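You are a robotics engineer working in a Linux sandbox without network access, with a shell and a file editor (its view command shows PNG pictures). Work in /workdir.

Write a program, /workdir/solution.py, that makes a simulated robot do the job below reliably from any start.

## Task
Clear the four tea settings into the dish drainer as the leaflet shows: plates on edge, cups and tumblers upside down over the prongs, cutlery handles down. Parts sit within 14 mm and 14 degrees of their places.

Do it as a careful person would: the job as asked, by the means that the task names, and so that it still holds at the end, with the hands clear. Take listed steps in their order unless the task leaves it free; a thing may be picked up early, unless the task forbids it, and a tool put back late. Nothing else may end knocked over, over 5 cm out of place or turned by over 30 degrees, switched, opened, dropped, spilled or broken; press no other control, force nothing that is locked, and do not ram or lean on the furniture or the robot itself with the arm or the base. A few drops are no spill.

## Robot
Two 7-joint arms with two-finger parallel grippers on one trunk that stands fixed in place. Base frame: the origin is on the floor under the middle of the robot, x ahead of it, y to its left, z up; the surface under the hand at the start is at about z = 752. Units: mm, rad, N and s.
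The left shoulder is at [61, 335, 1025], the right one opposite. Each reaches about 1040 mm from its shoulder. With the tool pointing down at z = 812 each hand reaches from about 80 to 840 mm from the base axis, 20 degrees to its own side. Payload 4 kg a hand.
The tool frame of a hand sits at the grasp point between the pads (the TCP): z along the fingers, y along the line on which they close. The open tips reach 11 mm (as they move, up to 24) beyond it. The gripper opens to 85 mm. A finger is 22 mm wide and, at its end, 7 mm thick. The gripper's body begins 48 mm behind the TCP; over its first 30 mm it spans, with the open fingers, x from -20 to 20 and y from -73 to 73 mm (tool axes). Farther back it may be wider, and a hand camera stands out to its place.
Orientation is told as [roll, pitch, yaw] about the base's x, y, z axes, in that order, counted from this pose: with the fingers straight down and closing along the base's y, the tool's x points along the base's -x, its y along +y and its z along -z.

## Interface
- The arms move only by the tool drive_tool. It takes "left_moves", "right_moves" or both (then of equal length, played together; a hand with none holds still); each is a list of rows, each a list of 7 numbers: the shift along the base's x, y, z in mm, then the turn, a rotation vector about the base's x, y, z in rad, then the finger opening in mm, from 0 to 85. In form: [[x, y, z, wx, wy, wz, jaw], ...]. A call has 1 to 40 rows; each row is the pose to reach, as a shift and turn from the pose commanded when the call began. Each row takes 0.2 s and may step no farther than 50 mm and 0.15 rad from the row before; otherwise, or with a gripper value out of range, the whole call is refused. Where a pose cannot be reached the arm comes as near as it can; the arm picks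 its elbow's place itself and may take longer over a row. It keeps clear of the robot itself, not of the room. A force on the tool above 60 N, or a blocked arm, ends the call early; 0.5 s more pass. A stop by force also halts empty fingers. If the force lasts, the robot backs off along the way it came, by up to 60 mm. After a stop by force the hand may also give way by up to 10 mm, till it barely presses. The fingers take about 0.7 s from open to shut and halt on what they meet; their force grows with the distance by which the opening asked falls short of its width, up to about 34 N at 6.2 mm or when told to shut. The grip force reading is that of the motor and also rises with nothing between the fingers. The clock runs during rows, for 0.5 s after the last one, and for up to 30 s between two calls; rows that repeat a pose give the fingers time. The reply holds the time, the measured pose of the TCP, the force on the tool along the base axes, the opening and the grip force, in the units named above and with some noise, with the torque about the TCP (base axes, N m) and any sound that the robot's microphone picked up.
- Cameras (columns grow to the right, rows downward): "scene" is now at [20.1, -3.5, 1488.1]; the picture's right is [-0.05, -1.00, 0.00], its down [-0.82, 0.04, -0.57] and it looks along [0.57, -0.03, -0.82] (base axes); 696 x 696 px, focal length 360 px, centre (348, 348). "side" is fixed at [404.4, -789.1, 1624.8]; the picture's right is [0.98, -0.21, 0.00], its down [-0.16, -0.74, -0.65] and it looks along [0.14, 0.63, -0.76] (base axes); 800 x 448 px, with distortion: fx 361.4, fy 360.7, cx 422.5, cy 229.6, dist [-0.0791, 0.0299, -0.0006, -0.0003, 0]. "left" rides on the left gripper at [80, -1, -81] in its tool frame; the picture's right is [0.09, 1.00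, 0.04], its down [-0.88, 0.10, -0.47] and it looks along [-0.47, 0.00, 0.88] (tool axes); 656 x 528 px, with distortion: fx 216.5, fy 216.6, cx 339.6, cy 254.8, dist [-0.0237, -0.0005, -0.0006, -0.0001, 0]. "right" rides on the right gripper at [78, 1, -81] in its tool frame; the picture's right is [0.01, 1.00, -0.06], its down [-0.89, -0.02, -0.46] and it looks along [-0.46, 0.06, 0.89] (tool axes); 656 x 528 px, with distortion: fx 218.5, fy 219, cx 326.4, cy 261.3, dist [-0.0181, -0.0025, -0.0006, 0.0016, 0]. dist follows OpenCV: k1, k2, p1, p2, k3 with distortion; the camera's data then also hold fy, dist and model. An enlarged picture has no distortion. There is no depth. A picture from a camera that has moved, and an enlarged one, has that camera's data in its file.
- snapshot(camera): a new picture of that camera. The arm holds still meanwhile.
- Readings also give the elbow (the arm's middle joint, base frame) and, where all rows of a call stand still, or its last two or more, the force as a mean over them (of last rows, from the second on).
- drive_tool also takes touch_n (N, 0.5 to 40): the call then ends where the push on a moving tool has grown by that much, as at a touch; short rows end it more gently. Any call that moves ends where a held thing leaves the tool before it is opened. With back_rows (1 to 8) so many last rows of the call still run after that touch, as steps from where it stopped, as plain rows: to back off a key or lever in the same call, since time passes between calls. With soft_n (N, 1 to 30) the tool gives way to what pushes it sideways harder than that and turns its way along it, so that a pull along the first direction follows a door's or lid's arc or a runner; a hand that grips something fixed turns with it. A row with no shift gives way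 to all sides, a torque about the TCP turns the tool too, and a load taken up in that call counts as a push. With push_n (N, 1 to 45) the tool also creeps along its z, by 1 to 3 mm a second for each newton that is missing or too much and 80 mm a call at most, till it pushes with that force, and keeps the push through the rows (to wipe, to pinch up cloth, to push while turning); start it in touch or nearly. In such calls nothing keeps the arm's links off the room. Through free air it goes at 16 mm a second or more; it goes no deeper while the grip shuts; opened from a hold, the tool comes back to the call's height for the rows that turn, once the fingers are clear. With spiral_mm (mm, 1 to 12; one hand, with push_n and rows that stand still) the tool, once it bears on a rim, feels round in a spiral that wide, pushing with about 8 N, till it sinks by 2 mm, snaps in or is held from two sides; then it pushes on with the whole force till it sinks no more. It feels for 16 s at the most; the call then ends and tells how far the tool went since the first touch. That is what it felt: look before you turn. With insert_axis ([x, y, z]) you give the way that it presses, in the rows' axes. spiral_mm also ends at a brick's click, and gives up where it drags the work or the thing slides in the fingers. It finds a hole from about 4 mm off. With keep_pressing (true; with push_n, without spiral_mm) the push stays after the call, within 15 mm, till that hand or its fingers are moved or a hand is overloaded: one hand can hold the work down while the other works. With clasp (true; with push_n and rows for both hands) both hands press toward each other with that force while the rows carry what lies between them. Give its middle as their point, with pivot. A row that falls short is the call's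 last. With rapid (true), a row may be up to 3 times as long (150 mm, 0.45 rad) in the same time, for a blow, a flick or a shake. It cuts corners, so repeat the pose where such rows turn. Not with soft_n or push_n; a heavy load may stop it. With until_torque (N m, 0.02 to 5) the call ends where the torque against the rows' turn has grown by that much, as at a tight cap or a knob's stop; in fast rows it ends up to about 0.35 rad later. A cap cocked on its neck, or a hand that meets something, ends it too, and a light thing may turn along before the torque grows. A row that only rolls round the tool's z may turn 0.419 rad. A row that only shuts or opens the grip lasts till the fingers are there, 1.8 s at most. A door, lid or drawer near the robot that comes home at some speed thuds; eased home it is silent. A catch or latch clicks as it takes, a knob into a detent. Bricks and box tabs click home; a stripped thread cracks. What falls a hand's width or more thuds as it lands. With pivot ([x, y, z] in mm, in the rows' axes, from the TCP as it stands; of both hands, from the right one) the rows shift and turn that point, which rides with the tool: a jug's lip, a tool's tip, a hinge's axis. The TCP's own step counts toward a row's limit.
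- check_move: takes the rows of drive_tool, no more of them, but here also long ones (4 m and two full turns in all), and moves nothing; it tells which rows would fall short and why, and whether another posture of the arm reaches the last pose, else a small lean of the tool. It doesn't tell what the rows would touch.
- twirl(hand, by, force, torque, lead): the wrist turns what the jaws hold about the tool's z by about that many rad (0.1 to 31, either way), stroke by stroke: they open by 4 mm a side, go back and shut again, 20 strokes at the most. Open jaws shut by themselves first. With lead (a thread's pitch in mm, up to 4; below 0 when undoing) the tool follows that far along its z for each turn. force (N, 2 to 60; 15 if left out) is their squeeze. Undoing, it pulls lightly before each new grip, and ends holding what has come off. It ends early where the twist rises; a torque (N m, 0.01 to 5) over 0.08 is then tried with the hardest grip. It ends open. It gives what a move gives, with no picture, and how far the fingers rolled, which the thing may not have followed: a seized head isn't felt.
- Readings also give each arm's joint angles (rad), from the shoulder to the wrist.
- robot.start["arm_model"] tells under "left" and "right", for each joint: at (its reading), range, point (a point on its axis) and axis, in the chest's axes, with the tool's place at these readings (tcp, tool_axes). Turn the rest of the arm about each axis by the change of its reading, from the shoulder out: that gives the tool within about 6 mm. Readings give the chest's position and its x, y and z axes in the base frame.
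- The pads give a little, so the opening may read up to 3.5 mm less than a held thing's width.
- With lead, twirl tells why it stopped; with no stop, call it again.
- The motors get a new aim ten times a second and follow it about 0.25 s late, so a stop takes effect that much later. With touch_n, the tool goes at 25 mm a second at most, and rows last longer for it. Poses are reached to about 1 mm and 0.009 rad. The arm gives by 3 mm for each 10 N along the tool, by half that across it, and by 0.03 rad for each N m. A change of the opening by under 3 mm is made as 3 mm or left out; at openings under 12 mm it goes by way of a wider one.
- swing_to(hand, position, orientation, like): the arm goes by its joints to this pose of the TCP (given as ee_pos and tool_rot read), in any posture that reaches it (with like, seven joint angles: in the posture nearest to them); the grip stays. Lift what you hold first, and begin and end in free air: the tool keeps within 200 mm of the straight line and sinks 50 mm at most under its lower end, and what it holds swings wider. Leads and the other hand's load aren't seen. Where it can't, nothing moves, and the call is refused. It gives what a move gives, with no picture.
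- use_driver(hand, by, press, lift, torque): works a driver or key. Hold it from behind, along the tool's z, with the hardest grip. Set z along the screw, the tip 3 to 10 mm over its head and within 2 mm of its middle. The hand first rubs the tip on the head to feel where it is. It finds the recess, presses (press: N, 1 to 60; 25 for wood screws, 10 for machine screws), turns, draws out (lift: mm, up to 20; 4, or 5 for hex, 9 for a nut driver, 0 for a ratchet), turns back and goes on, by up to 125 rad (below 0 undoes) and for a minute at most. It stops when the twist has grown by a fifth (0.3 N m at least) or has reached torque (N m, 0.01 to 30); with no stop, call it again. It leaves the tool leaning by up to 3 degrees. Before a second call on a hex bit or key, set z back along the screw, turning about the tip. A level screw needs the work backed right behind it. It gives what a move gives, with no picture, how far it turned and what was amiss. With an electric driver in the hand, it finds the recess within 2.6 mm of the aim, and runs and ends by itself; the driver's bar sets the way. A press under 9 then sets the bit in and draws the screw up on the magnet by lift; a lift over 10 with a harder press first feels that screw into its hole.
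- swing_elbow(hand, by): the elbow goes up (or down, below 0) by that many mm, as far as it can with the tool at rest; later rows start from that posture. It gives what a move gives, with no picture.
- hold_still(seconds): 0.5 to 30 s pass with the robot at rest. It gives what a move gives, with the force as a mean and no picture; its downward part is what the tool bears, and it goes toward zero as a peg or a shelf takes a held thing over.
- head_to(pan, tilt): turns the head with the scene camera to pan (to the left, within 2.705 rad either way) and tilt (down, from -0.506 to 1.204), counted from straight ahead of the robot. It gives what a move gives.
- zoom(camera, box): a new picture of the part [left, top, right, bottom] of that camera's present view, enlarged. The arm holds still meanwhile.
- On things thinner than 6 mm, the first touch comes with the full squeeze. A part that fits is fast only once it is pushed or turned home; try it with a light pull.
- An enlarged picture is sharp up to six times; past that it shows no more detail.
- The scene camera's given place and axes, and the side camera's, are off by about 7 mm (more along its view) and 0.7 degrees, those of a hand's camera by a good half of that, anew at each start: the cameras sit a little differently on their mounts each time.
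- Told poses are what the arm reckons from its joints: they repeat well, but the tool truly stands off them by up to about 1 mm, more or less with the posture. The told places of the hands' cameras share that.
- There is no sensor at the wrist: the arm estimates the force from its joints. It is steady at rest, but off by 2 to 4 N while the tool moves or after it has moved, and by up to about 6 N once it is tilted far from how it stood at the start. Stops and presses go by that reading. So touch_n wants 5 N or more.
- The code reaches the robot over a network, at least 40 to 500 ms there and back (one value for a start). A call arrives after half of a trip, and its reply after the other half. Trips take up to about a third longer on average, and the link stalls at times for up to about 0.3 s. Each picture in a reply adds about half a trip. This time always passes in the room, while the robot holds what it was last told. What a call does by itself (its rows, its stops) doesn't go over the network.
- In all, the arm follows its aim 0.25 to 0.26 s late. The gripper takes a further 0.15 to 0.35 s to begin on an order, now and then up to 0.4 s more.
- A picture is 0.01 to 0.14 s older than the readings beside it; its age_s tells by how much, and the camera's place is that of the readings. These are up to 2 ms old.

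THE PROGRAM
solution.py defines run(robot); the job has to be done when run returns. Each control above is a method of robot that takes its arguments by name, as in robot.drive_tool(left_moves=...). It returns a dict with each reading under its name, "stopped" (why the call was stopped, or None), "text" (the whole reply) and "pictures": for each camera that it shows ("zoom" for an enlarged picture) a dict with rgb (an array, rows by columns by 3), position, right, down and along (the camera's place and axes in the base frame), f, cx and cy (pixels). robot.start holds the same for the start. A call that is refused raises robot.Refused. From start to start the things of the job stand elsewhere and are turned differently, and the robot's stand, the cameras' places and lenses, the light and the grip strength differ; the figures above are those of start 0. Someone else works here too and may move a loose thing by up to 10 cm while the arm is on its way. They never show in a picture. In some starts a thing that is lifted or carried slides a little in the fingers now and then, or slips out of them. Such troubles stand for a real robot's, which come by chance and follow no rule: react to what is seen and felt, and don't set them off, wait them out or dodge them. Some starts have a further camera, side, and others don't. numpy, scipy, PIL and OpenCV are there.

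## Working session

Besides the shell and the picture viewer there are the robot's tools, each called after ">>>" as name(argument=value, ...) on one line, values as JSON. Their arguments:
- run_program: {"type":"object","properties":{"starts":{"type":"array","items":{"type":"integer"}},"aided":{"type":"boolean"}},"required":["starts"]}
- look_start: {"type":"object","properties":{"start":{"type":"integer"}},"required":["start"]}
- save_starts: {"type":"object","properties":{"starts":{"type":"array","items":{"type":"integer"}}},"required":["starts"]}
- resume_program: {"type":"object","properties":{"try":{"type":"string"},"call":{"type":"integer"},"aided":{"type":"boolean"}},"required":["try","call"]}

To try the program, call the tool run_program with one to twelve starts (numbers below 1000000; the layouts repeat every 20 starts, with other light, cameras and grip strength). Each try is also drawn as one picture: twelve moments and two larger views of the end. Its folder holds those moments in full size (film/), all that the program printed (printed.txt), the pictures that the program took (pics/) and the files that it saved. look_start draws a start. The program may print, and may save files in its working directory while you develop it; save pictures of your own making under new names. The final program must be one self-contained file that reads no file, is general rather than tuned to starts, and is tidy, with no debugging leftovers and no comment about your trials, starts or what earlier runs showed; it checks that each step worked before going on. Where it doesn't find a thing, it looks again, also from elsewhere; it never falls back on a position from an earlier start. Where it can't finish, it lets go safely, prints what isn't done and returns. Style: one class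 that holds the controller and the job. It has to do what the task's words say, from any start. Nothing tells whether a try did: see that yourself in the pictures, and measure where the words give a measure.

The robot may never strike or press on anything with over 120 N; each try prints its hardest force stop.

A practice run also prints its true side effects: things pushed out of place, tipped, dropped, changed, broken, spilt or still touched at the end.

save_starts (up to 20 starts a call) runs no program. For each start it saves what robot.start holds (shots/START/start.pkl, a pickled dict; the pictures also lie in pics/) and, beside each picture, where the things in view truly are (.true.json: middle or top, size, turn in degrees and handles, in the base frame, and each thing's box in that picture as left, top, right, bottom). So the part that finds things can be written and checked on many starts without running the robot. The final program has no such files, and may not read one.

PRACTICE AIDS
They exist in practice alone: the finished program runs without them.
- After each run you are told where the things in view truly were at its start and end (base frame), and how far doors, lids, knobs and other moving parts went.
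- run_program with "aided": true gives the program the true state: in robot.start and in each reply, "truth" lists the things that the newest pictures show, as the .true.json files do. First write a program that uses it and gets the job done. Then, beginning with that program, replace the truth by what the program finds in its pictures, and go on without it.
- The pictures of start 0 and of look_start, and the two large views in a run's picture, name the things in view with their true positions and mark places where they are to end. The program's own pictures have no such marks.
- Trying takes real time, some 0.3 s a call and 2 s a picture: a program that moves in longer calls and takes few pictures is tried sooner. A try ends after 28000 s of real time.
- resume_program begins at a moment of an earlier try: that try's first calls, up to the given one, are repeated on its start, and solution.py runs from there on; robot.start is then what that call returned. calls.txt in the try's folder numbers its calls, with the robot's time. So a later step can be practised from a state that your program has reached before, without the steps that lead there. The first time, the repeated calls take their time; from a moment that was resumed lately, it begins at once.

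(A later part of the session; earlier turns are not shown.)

```bash
cd /workdir; cat src/a_head.py src/b_arm.py src/c_see.py
```

```text
"""Clears four tea settings into the dish drainer with two arms.

Lengths are in mm and angles in rad; poses are 4 x 4 matrices in the base frame.
Sizes of the crockery and the drainer are nominal and are multiplied by the scale
measured on the cutlery block. The drainer's own frame lies on the table under its
middle, with u to the right, v away from the robot and z up.
"""
from copy import copy
from functools import cache
from itertools import islice, product
from types import SimpleNamespace as Record

import cv2
import numpy as np
from scipy import ndimage
from scipy.optimize import least_squares
from scipy.spatial.transform import Rotation

HANDS = ("left", "right")
OTHER = {"left": "right", "right": "left"}
SIDE = {"left": 1.0, "right": -1.0}
EX, EY, EZ = np.eye(3)
DOWN = np.diag([-1.0, 1.0, -1.0])
DEG = np.pi / 180
STRIDE, TWIST = 45.0, 0.13
CAMERA_DOUBT = {"scene": (8.0, 0.014), "left": (4.0, 0.007), "right": (4.0, 0.007)}

ROUGH_TABLE = 752.0
HOLE_U = (-177.0, -133.0, -89.0, -45.0)
HOLE_V = {"fork": -61.1, "spoon": -108.9}
HOLE_RADIUS, HOLE_TOP, HOLE_FLOOR = 8.6, 67.7, 10.0
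TRAY = np.array([(-210.0, -143.0, 0.0), (210.0, 143.0, 3.0)])
BLOCK = np.array([(-197.0, -128.0, 0.0), (-26.0, -42.0, HOLE_TOP)])
SLOT_U = (-174.0, -126.4, -78.6, -31.0)
SLOT_V, SLOT_Z, PEG_TOP = 53.2, 90.0, 95.6
PRONG_U = {"tumbler": 48.0, "cup": 138.6}
PRONG_TOP = {"tumbler": 57.0, "cup": 44.0}
PRONG_V = (100.5, 34.0, -33.0, -100.0)
RACK_FLOOR = 10.0

# Crockery: origin under the foot, z to the mouth, x to the handle; circles are (radius, z).
ROUND = {"plate": Record(mouth=(74.5, 16.3), foot=(42.0, 0.0), rings=((70.8, 16.9), (64.7, 16.2))),
         "cup": Record(mouth=(25.1, 53.8), foot=(23.5, 2.0), rings=((23.0, 53.4),)),
         "tumbler": Record(mouth=(23.3, 77.4), foot=(20.8, 2.0), rings=((21.9, 76.8),))}
HANDLE = np.array([(26, 0, 42.7), (30, 0, 42.9), (34.5, 0, 43), (38.5, 0, 41.3), (40.5, 0, 37), (40.5, 0, 31),
                   (40.5, 0, 26), (38.5, 0, 21), (33.5, 0, 17.8), (29.5, 0, 16.8), (25.5, 0, 15.8)])
# A ring that shows white from above and blue from beneath: radius, both heights, least sine of the view's slope.
WHITE_RING = {"plate": (67.7, 16.5, 13.5, 0.5), "cup": (13.0, 53.8, 0.0, 0.35)}
BRIM_SLOPE = 16.5 * DEG
VESSELS = ("cup", "tumbler")

# Cutlery: origin in the middle, x to the head, z to the hollow side; rows are (x, half width, z).
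CUTLERY = {"fork": np.array([(-67.3, 0, -4.9), (-66, 2.7, -5), (-63, 3.9, -5.2), (-54, 3.8, -5.7), (-42, 3.4, -4.8),
                             (-29, 2.8, -3.1), (-4, 1.9, -0.6), (8, 1.9, 0.1), (12, 2.8, 0), (20, 6.3, -0.8),
                             (26, 8, -2.6), (32, 8.5, -4.9), (36, 8.4, -5.7), (42, 8.2, -6.1), (48, 8, -4.8),
                             (58, 7.8, 0.6), (67.3, 7.4, 7)]),
           "spoon": np.array([(-59.2, 0, -5), (-58.2, 2.6, -5.1), (-55.7, 3.7, -5.4), (-46, 3.6, -5.5), (-26, 2.9, -2.7),
                              (-2, 2, 2.8), (13, 1.8, 5.6), (19.7, 2.6, 5.1), (24.3, 7, 4), (30.3, 10.8, 3.4),
                              (38.3, 12.1, 3.2), (46.3, 10.9, 3.5), (53.3, 7.8, 4.1), (57.8, 3.6, 4.7), (59.2, 0, 4.8)])}
# Lines past the ends and beside the neck, along which the edges of a wire would go on but not those of cutlery.
BLANKS = {"fork": (((-70, 3.6, -5), (-100, 3.6, -5)), ((70, 7.4, 7), (95, 7.4, 7)), ((70, 3, 7), (95, 3, 7)),
                   ((-30, 8.2, -3), (10, 8.2, -1))),
          "spoon": (((-62, 3.4, -5), (-92, 3.4, -5)), ((62, 3.4, 5), (77, 3.4, 5)), ((-15, 11.5, 1), (15, 11.5, 3)))}
# Only the few edges that run across a slim piece tell where it lies lengthwise, so they count for more.
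CROSSWISE_WEIGHT = 3.0
# The back of the spoon's bowl is what this map makes of the unit sphere below z = -0.6.
BOWL = np.array([(23.8, 0, 0, 40.3), (0, 14.8, 0, 0), (0.3, 0, 19.5, 15.3), (0, 0, 0, 1)])
HEIGHT_ON_PLATE = {"fork": 21.3, "spoon": 19.7}
HEIGHT_ASTRAY = 15.0
OFFSET_IN_HOLE = 3.3
PLAY_IN_HOLE = {"fork": 5.0, "spoon": 0.6}
LEAN_IN_HOLE = {"fork": 6.0 * DEG, "spoon": 3.5 * DEG}

LEAFLET_STEPS = (("spoon", "fork"), ("plate",), ("cup", "tumbler"))
KINDS = sum(LEAFLET_STEPS, ())
SEATED_MM, SEATED_RAD = 12.0, 12.5 * DEG
# Pictures tell the roll of a slim, shiny piece only roughly, so it counts for less.
ROLL_TRUST = {"fork": 0.6, "spoon": 0.4}
HINTED, FOUND, SURE = 0.25, 0.36, 0.48
SIGHTS = ((0.0, -0.65), (0.55, -0.15), (-0.55, -0.15))
GUESSES, SETTLING = 10000, np.array([6, 3, 3, 0.1, 0.15, 0.08])
PARKING = ((400, 360), (370, 480), (270, 600), (130, 680))
TRIES = 15


def unit(v):
    v = np.asarray(v, float)
    return v / np.maximum(np.linalg.norm(v, axis=-1, keepdims=True), 1e-9)


def turn(axis, angle):
    """Rotation matrices about one axis, for one angle or many."""
    x, y, z = unit(axis)
    k = np.array([[0, -z, y], [z, 0, -x], [-y, x, 0]])
    angle = np.asarray(angle, float)[..., None, None]
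    return np.eye(3) + np.sin(angle) * k + (1 - np.cos(angle)) * (k @ k)


def pose(position=(0, 0, 0), rotation=np.eye(3)):
    """One pose, or many from rows of positions and rotations."""
    matrix = np.zeros(np.broadcast_shapes(np.shape(position)[:-1], np.shape(rotation)[:-2]) + (4, 4))
    matrix[..., :3, :3], matrix[..., :3, 3], matrix[..., 3, 3] = rotation, position, 1
    return matrix


def axes(z, x):
    """The rotation with this z axis and an x axis as near to x as can be."""
    z = unit(z)
    y = unit(np.cross(z, x))
    return np.column_stack([np.cross(y, z), y, z])


def moved(poses, shift):
    return pose(poses[..., :3, 3] + shift, poses[..., :3, :3])


def carry(poses, points):
    """Points given in the frame of each pose, in the outer frame."""
    points = np.asarray(points, float)
    if points.ndim == 1:
        return poses[..., :3, :3] @ points + poses[..., :3, 3]
    return points @ np.swapaxes(poses[..., :3, :3], -1, -2) + poses[..., None, :3, 3]


def difference(start, end):
    """The shift and the rotation vector that lead from one pose to the other."""
    twist = Rotation.from_matrix(end[:3, :3] @ start[:3, :3].T).as_rotvec()
    return np.r_[end[:3, 3] - start[:3, 3], twist]


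def nudged(start, change):
    """The inverse of difference."""
    rotation = Rotation.from_rotvec(change[..., 3:]).as_matrix()
    return pose(start[..., :3, 3] + change[..., :3], rotation @ start[..., :3, :3])


def heading(angle):
    return np.stack([np.cos(angle), np.sin(angle), np.zeros_like(angle)], -1)


def middle_of(kind):
    return EZ * ROUND[kind].mouth[1] / 2 if kind in ROUND else np.zeros(3)


def edge_of(kind):
    """Points along one edge of a piece of cutlery."""
    rows = CUTLERY[kind]
    x = np.union1d(rows[:, 0], np.arange(-50.0, 10, 10))
    return np.stack([x, np.interp(x, rows[:, 0], rows[:, 1]), np.interp(x, rows[:, 0], rows[:, 2])], 1)


def required(result, trouble):
    if not result:
        raise RuntimeError(trouble)
    return result


inverse = np.linalg.inv
length = np.linalg.norm


class Dishwasher:
    """The controller of both arms and the job that they do."""

    def __init__(self, robot):
        self.robot = robot
        self.state = dict(robot.start)
        self.aim = {hand: self.tool(hand) for hand in HANDS}
        self.jaw = {hand: min(85.0, self.state[hand + "_opening"]) for hand in HANDS}
        self.held = {hand: None for hand in HANDS}
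        self.arm = {hand: self.read_arm(hand) for hand in HANDS}
        self.mount = {hand: inverse(self.tool(hand)) @ self.told_pose(robot.start["pictures"][hand])
                      for hand in HANDS}
        self.lens = dict(robot.start["pictures"])
        self.camera_error = {name: np.eye(4) for name in CAMERA_DOUBT}
        self.rack = None
        self.scale = 1.0
        self.table = ROUGH_TABLE
        self.grey = {}
        self.things = [Record(kind=kind, pose=None, last=None, place=None, grip=None, width=0.0, picker=None,
                              votes=0.0, tries=0) for kind in KINDS for _ in range(4)]
        self.furniture = []
        self.first_survey = None
        self.first_finds = []
        self.aside = {}
        self.variety = 0.0
        self.random = np.random.default_rng(0)

    # ------------------------------------------------------------------ kinematics

    def tool(self, hand):
        rotation = Rotation.from_euler("xyz", self.state[hand + "_tool_rot"]).as_matrix()
        return pose(self.state[hand + "_ee_pos"], rotation @ DOWN)

    def joints(self, hand):
        return np.array(self.state[hand + "_joint angles"])

    def opening(self, hand):
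        return self.state[hand + "_opening"]

    def read_arm(self, hand):
        model = self.robot.start["arm_model"][hand]
        chest = pose(self.state["chest position"], np.transpose(self.state["chest axes"]))
        tool = pose(model["tcp"], Rotation.from_matrix(np.transpose(model["tool_axes"])).as_matrix())
        low, high = np.transpose(model["range"])
        return Record(at=np.array(model["at"]), low=low, high=high, points=carry(chest, model["point"]),
                      axes=unit(model["axis"]) @ chest[:3, :3].T, tool=chest @ tool)

    def forward(self, hand, q):
        """Joint points, joint axes and tool poses for rows of joint angles."""
        arm = self.arm[hand]
        chain = np.tile(np.eye(4), (len(q), 1, 1))
        link = chain.copy()
        points, directions = [], []
        for point, axis, angle in zip(arm.points, arm.axes, (q - arm.at).T):
            points.append(carry(chain, point))
            directions.append(chain[:, :3, :3] @ axis)
            link[:, :3, :3] = turn(axis, angle)
            link[:, :3, 3] = point - link[:, :3, :3] @ point
            chain = chain @ link
        return np.stack(points, 1), np.stack(directions, 1), chain @ arm.tool

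    def solve(self, hand, q, targets, rounds=6, oriented=True):
        """The joint angles near q that reach the targets, and the room left to the joints' ends."""
        q = np.array(q)
        for remaining in range(rounds, -1, -1):
            points, directions, tools = self.forward(hand, q)
            offset = targets[:, :3, :3] @ np.swapaxes(tools[:, :3, :3], 1, 2)
            twist = (offset - np.swapaxes(offset, 1, 2))[:, (2, 0, 1), (1, 2, 0)] / 2
            error = np.concatenate([(targets[:, :3, 3] - tools[:, :3, 3]) / 400, twist * oriented], 1)
            if not remaining:
                break
            levers = np.cross(directions, tools[:, None, :3, 3] - points)
            rates = np.concatenate([levers / 400, directions * oriented], 2)
            normal = np.swapaxes(rates, 1, 2) @ rates + 2e-4 * np.eye(6)
            step = (rates @ np.linalg.solve(normal, error[..., None]))[..., 0]
            q += step / np.maximum(1, np.abs(step).max(1, keepdims=True) / 0.4)
        arm = self.arm[hand]
        room = np.minimum(q - arm.low - [0, 0, 0, 0.2, 0, 0, 0], arm.high - q).min(1)
        return q, np.where(length(error, axis=1) < 2e-3, room, -1.0)

    def postures(self, hand, targets):
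        """Arm postures for each target, over elbow places and both bends of the wrist."""
        arm, side = self.arm[hand], SIDE[hand]
        shoulder = np.r_[arm.points[0, :2], arm.points[1, 2]]
        upper, lower = length(arm.points[3] - arm.points[1]), length(arm.points[5] - arm.points[3])
        wrists = targets[:, :3, 3] - length(arm.tool[:3, 3] - arm.points[5]) * targets[:, :3, 2] - shoulder
        span = length(wrists, axis=1)
        within = np.flatnonzero((span > 250) & (span < upper + lower - 3))
        index, swivel, bend = (a.ravel() for a in np.meshgrid(within, (-0.7, -0.3, 0.1, 0.45, 0.8, 1.15), (1, -1)))
        if not len(index):
            return index, np.zeros((0, 7))
        wrist, span = wrists[index], span[index, None]
        outward = side * unit(np.cross(EZ, wrist))
        upward = side * np.cross(unit(wrist), outward)
        along = (upper ** 2 - lower ** 2 + span ** 2) / (2 * span)
        bulge = np.cos(swivel)[:, None] * upward + np.sin(swivel)[:, None] * outward
        elbow = along * unit(wrist) + np.sqrt(upper ** 2 - along ** 2) * bulge
        frame, angles = np.tile(np.eye(3), (len(index), 1, 1)), []
        for direction, sign in ((unit(elbow), 1), (unit(wrist - elbow), 1), (targets[index, :3, 2], bend)):
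            x, y, z = np.einsum("nij,ni->jn", frame, direction)
            angles += [np.arctan2(sign * y, sign * x), sign * np.arccos(np.clip(z, -1, 1))]
            frame = frame @ turn(EZ, angles[-2]) @ turn(EY, angles[-1])
        x, y, _ = np.einsum("nij,ni->jn", frame, -targets[index, :3, 0])
        seeds = np.stack(angles + [np.arctan2(y, x)], 1) * [-side, 1, side, 1, side, 1, side]
        q, room = self.solve(hand, seeds, targets[index], 4)
        good = room > 0.08
        return index[good], q[good]

    # ------------------------------------------------------------------- clearance

    @staticmethod
    def tip(opening):
        """How far the finger tips reach beyond the TCP at this opening."""
        return np.sqrt(57.5 ** 2 - (opening / 2 - 5.7) ** 2) - 33.0

    def hand_balls(self, hand, opening):
        """Balls (x, y, z, radius) in the tool frame that cover the gripper and the wrist."""
        half, tip = opening / 2, self.tip(opening)
        crank = 0.8 * (1 - opening / 85) - 0.12
        knuckle = np.array([28 + 31.7 * np.cos(crank), -83.5 + 31.7 * np.sin(crank)])
        joint = np.array([half + 22, tip - 51])
        finger = [(7.5, half + 4, tip - 4, 4), (2.5, half + 4, tip - 4, 4)]
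        finger += [(4.5, half + 7, tip - back, 7.5) for back in (13, 23, 33)]
        finger += [(11, half + 9, tip - 45, 9), (11, (half + 22) / 2, (tip - 122) / 2, 9)]
        finger += [(5, *(joint + part * (knuckle - joint)), 10) for part in (0, 0.33, 0.67, 1)]
        balls = [(a * x, b * y, z, r) for x, y, z, r in finger for a in (-1, 1) for b in (-1, 1)]
        balls += [(0, -14, -72, 26), (0, 14, -72, 26), (0, 0, -103, 42), (0, 0, -135, 44), (-35, 0, -110, 22)]
        balls += [(55, y, -152, 22) for y in (-30, 0, 30)]
        balls += [(0, 0, z, 47) for z in (-175, -215, -260, -309)]
        balls.append((*carry(self.mount[hand], (0, 0, -12)), 30))
        return np.array(balls)

    def arm_balls(self, hand, q):
        """Middles of the balls of 55 mm radius that cover the upper arm and the forearm."""
        points = self.forward(hand, q)[0]
        parts = np.linspace(0.2, 1, 5)[None, :, None]
        return np.concatenate([points[:, [a]] + parts * (points[:, [b]] - points[:, [a]])
                               for a, b in ((1, 3), (3, 5))], 1)

    @staticmethod
    def box(frame, low, high):
        low, high = np.asarray(low, float), np.asarray(high, float)
        return Record(into=inverse(frame @ pose((low + high) / 2)), half=(high - low) / 2)

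    @staticmethod
    def ring(frame, inner, outer, low, high):
        return Record(into=inverse(frame @ pose((0, 0, (low + high) / 2))), radius=(inner + outer) / 2,
                      half=np.array([outer - inner, high - low]) / 2)

    @staticmethod
< truncated lines 312-593 >
...           paths = islice(self.paths(hand, plan.q), 2 * blocked, None)
            path = next((path for path in paths if self.is_clear(hand, path, wanted)), None)
            if path is not None:
                marks = self.driven_way(plan, path, wanted)
                if self.drive(hand, *marks) if marks else self.swing_along(hand, path, wanted):
                    return
                blocked += 1
        raise RuntimeError(f"the {hand} arm finds no free way")

    def plan_parking(self, hand, place):
        position = (place[0], SIDE[hand] * place[1], self.table + 270)
        ways = pose(position, turn(EZ, np.arange(0, 360, 20) * DEG) @ DOWN)[:, None]
        return required(self.choose(hand, ways), f"the {hand} arm can't get out of the way")

    def park(self, hand):
        """Takes the hand up and out to its own side."""
        self.travel(self.plan_parking(hand, PARKING[0]))

    def inner_first(self):
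        return sorted(HANDS, key=lambda hand: SIDE[hand] * self.aim[hand][1, 3])
    # -------------------------------------------------------------------- pictures

    @staticmethod
    def told_pose(picture):
        rotation = np.column_stack([picture["right"], picture["down"], picture["along"]])
        return pose(picture["position"], Rotation.from_matrix(rotation).as_matrix())

    def view_of(self, camera, picture, told=None):
        told = self.told_pose(picture) if told is None else told
        return Record(camera=camera, rgb=picture["rgb"].astype(np.float32), told=told,
                      pose=told @ self.camera_error[camera], distortion=picture.get("dist", (0, 0, 0, 0, 0)),
                      focal=np.array([picture["f"], picture.get("fy", picture["f"])]),
                      centre=np.array([picture["cx"], picture["cy"]]) - 0.5, maps={},
                      arms=[self.body_balls(hand, self.joints(hand)[None], loaded=False) for hand in HANDS])

    @staticmethod
    def project(view, points):
        local = (points - view.pose[:3, 3]) @ view.pose[:3, :3]
        flat = np.clip(local[..., :2] / np.maximum(local[..., 2:], 1.0), -2, 2)
        if any(view.distortion):
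            k1, k2, p1, p2, k3 = view.distortion
            x, y = flat[..., 0], flat[..., 1]
            r = np.minimum(x * x + y * y, 3.5)
            gain = 1 + r * (k1 + r * (k2 + r * k3))
            flat = np.stack([x * gain + 2 * p1 * x * y + p2 * (r + 2 * x * x),
                             y * gain + 2 * p2 * x * y + p1 * (r + 2 * y * y)], -1)
        return flat * view.focal + view.centre

    @staticmethod
    def depth(view, points):
        return (points - view.pose[:3, 3]) @ view.pose[:3, 2]

    def sample(self, view, image, points):
        """The values that an image of this view has at a table of points."""
        pixels = self.project(view, points).astype(np.float32)
        return cv2.remap(image, pixels, None, cv2.INTER_LINEAR, borderMode=cv2.BORDER_REPLICATE)

    def zoom(self, camera, box):
        reply = self.robot.zoom(camera=camera, box=[int(edge) for edge in box])
        self.seen = reply.get("truth", [])  # DEBUG
        self.keep_view(camera, reply["pictures"]["zoom"])  # DEBUG
        return self.view_of(camera, reply["pictures"]["zoom"])

    def look(self, camera, points=None, margin=0.0):
        """A new view: enlarged on the points and a margin round them, or else the whole picture."""
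        if points is not None:
            told = self.tool(camera) @ self.mount[camera] if camera in HANDS else None
            whole = self.view_of(camera, self.lens[camera], told)
            around = margin * np.r_[whole.pose[:3, :3].T, -whole.pose[:3, :3].T]
            pixels = self.project(whole, (np.reshape(points, (-1, 1, 3)) + around).reshape(-1, 3))
            size = np.array(whole.rgb.shape[1::-1])
            low, high = np.clip(pixels.min(0), 0, size), np.clip(pixels.max(0), 0, size)
            if (high - low).min() > 12:
                return self.zoom(camera, (*low, *high))
        self.lens[camera] = self.robot.snapshot(camera=camera)["pictures"][camera]
        return self.view_of(camera, self.lens[camera])

    def survey(self, gain):
        """A view of the whole table from the head, pieced together and so many times enlarged, with the arms aside."""
        for hand in self.inner_first():
            self.travel(self.aside.setdefault(hand, self.plan_parking(hand, PARKING[1])))
        view = self.view_of("scene", self.lens["scene"])
        height, width = view.rgb.shape[:2]
        side, top = width // gain, height // 2 - width // 4
        view.focal, view.centre = gain * view.focal, gain * (view.centre - (0, top))
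        view.rgb, view.distortion = np.zeros((side * gain ** 2 // 2, side * gain ** 2, 3), np.uint8), ()
        for x, y in product(side * np.arange(gain), top + side * np.arange(gain // 2)):
            self.paste(self.zoom("scene", (x, y, x + side, y + side)), view)
        return view

    @staticmethod
    def paste(part, whole):
        gain = whole.focal / part.focal
        cv2.warpAffine(part.rgb.astype(np.uint8), np.c_[np.diag(gain), whole.centre - gain * part.centre],
                       whole.rgb.shape[1::-1], whole.rgb, borderMode=cv2.BORDER_TRANSPARENT)

    @staticmethod
    def grid(frame, half_x, half_y, step):
        x, y = np.meshgrid(np.arange(-half_x, half_x + 1e-6, step), np.arange(-half_y, half_y + 1e-6, step))
        return carry(frame, np.stack([x, y, 0 * x], -1))

    # ------------------------------------------------------- finding the drainer

    @staticmethod
    def holes():
        return np.array([(u, v, HOLE_TOP) for v in HOLE_V.values() for u in HOLE_U])

    def darkness(self, view, grid, step):
        """How much darker a hole-sized disc is than the ring round it, at each point of a grid."""
        shade = np.log(self.sample(view, view.rgb, grid).mean(2) + 25)
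        size = int(14 / step)
        apart = step * np.hypot(*np.ogrid[-size:size + 1, -size:size + 1])
        disc, ring = (apart < 6.5).astype(np.float32), ((apart > 11) & (apart < 14)).astype(np.uint8)
        return cv2.erode(cv2.blur(shade, (3, 3)), ring) - cv2.filter2D(shade, -1, disc / disc.sum())

    def match_holes(self, view, frame, reach, angles):
        """The best match of the eight holes in a level plane: its strength, its angle and the holes' places."""
        step = 1.5
        grid = self.grid(frame, reach + 90, reach + 60, step)
        dark = np.clip(cv2.dilate(self.darkness(view, grid, step), np.ones((3, 3))), 0, 0.5)
        dark = cv2.GaussianBlur(dark, (0, 0), 1)
        matches = []
        for angle, size in product(angles, (0.95, 0.98, 1.01, 1.04)):
            pattern = size * (self.holes() - self.holes().mean(0)) @ turn(EZ, angle).T
            total = sum(np.roll(dark, -np.round(hole[1::-1] / step).astype(int), (0, 1)) for hole in pattern)
            best = np.unravel_index(np.argmax(total), total.shape)
            matches.append((total[best] / 8, angle, grid[best] + pattern @ frame[:3, :3].T))
        return max(matches, key=lambda match: match[0])

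    def hole_middle(self, view, guess):
        """The middle of the round rim near the guess, or None where no whole rim shows."""
        rays = np.array([heading(a) for a in np.arange(48) * 7.5 * DEG])
        radii = np.arange(4, 13.5, 0.1)
        for _ in range(2):
            shade = self.sample(view, view.rgb, guess + rays[:, None] * radii[:, None]).mean(2)
            rim = rays[:, :2] * radii[np.argmax(ndimage.gaussian_filter1d(shade, 3, order=1), 1), None]
            circle = least_squares(lambda c: length(rim - c[:2], axis=1) - c[2], (0, 0, HOLE_RADIUS),
                                   loss="cauchy", f_scale=0.4)
            guess = guess + np.r_[circle.x[:2], 0]
        whole = np.mean(np.abs(circle.fun) < 0.6) > 0.7 and abs(circle.x[2] - HOLE_RADIUS) < 1.2
        return guess if whole else None

    def sight_holes(self, view):
        """The holes of the cutlery block that a view shows, and their pixels."""
        frame = self.rack @ pose(self.scale * self.holes().mean(0))
        middles = [self.hole_middle(view, guess) for guess in self.match_holes(view, frame, 35, (0,))[2]]
        shown = [k for k, middle in enumerate(middles) if middle is not None]
        if len(shown) < 6:
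            return []
        return [(view, self.holes()[shown], self.project(view, np.array([middles[k] for k in shown])))]

    def adjust(self, sightings):
        """Fits the drainer's place and size, the cameras' mounting errors and the arms' offsets to the sightings."""
        cameras = list(self.camera_error)
        spread = np.r_[30, 30, 12, 0.1, 0.04, np.repeat([CAMERA_DOUBT[camera] + (1.0,) for camera in cameras], 3)]
        first = np.r_[self.rack[:3, 3], np.arctan2(self.rack[1, 0], self.rack[0, 0]), 1, np.zeros(27)]

        def misfit(x):
            values = first + x * spread
            self.rack, self.table, self.scale = pose(values[:3], turn(EZ, values[3])), values[2], values[4]
            errors, offsets = [0.15 * x], {}
            for camera, error in zip(cameras, values[5:].reshape(-1, 9)):
                self.camera_error[camera], offsets[camera] = nudged(np.eye(4), error[:6]), error[6:]
            for view, holes, pixels in sightings:
                view.pose = view.told @ self.camera_error[view.camera]
                points = carry(self.rack, self.scale * holes) + offsets[view.camera]
                distance = length(points.mean(0) - view.pose[:3, 3])
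                errors.append(((self.project(view, points) - pixels) * distance / view.focal).ravel())
            return np.concatenate(errors)

        errors = misfit(least_squares(misfit, np.zeros(len(first)), loss="soft_l1").x)
        return np.sqrt(np.mean(errors[len(first):] ** 2))

    def adjust_head(self, rough, fine):
        """Corrects the head's camera so that what it showed at the rough points comes to lie at the fine ones."""
        view = self.view_of("scene", self.lens["scene"])
        pixels = self.project(view, np.array(rough))

        def misfit(x):
            self.camera_error["scene"] = nudged(np.eye(4), x * np.repeat(CAMERA_DOUBT["scene"], 3))
            view.pose = view.told @ self.camera_error["scene"]
            return np.r_[0.3 * x, 2.5 * (self.project(view, np.array(fine)) - pixels).ravel()]

        misfit(least_squares(misfit, np.zeros(6), loss="soft_l1").x)
        errors = misfit(least_squares(misfit, np.zeros(6), loss="soft_l1").x)  # DEBUG
        self.log("rack", self.rack[:3, 3], "%.3f" % self.scale, "misfit %.2f" % errors[6:].std(), len(rough))  # DEBUG

    def find_drainer(self):
        """Finds the drainer roughly, from the head, and returns the sighting."""
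        frame = pose((480, 110, ROUGH_TABLE + HOLE_TOP), turn(EZ, -90 * DEG))
        for pan, reach in ((0.0, 190), (0.2, 300), (-0.2, 300)):
            self.state.update(self.robot.head_to(pan=pan, tilt=0.95))
            self.look("scene")
            view = self.look("scene", self.grid(frame, reach + 90, reach + 60, 30))
            strength, angle, holes = self.match_holes(view, frame, reach, np.arange(-30, 31, 2) * DEG)
            rotation = turn(EZ, angle - 90 * DEG)
            self.rack = pose(holes.mean(0) - rotation @ self.holes().mean(0), rotation)
            sightings = self.sight_holes(view)
            if sightings:
                self.adjust(sightings)
                return sightings
        raise RuntimeError("the dish drainer is not in sight")

    def viewpoint(self, hand, target, distance, rotation, sight=(0.0, -0.1)):
        """The tool pose with this rotation from which the hand's camera shows the target so far right and down."""
        return pose(target - rotation @ carry(self.mount[hand], distance * np.r_[sight, 1]), rotation)

    def calibrate(self):
        """Looks at the cutlery block from several sides with each hand."""
        sightings = self.find_drainer()
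        for hand in HANDS:
            count = len(sightings)
            for spin, lean, bearing, distance in ((0, 25, 0, 300), (50, 38, -60, 230), (100, 12, 0, 210),
                                                  (150, 30, 40, 260), (100, 30, 0, 300), (20, 20, -30, 250)):
                if len(sightings) == count + 4:
                    break
                target = carry(self.rack, self.scale * self.holes().mean(0))
                outward = unit((target - self.arm[hand].points[0]) * [1, 1, 0])
                ways, costs = [], []
                for more_spin, more_lean, part in product((0, -25, 25), (0, 10, 20), (1, 0.5, 0)):
                    hinge = np.cross(turn(EZ, SIDE[hand] * bearing * part * DEG) @ outward, EZ)
                    rotation = (turn(hinge, (lean + more_lean) * DEG)
                                @ turn(EZ, SIDE[hand] * (spin + more_spin) * DEG) @ DOWN)
                    ways.append([self.viewpoint(hand, target, distance, rotation)])
                    costs.append(abs(more_spin) / 25 + more_lean / 10 + 2 * (1 - part))
                low = self.hand_gap(hand, np.array(ways)[:, 0], self.jaw[hand], self.solids()) < 40
                plan = self.choose(hand, ways, np.where(low, np.inf, costs))
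                if plan:
                    self.travel(plan)
                    self.drive(hand, self.aim[hand], rest=2)
                    sightings += self.sight_holes(self.look(hand, carry(self.rack, self.scale * self.holes()), 40))
                    self.adjust(sightings)
            self.park(hand)
            if len(sightings) < count + 3:
                raise RuntimeError(f"the {hand} camera does not see the cutlery block")
        if self.adjust(sightings) > 1.0:
            raise RuntimeError("the views of the cutlery block do not agree")
        for view, holes, _ in sightings:
            between = carry(self.rack, self.scale * (holes + [14, 0, 0]))
            self.grey[view.camera] = np.median(self.sample(view, view.rgb, between[None])[0], 0)

    def find_leaflet(self):
        """Finds the bright card behind the drainer, so that the arms keep clear of it."""
        view = self.look("scene")
        shade = cv2.dilate(np.log(view.rgb.mean(2) + 25), np.ones((3, 3)))
        places = self.grid(pose(self.rack[:3, 3] + (270, -100, 0)), 110, 200, 8).reshape(-1, 1, 3)
        frames = pose(places, turn(EZ, np.arange(-21, 22, 3) * DEG) @ turn(EY, 30 * DEG)).reshape(-1, 4, 4)
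        inside, outside = ([(0, y, margin) for y in range(-190, 191, 38)]
                           + [(0, y, z) for y in (margin - 210, 210 - margin) for z in (40, 80, 120, 160)]
                           for margin in (12, -12))
        bright, dark = (self.sample(view, shade, carry(frames, points)) for points in (inside, outside))
        frame = frames[np.argmax(np.clip(bright - dark, 0, 0.6).mean(1))]
        self.furniture = [self.box(frame, (-8, -222, 0), (200, 222, 310))]
        self.log("leaflet", frame[:3, 3], np.arctan2(-frame[0, 1], frame[1, 1]) / DEG)  # DEBUG
```

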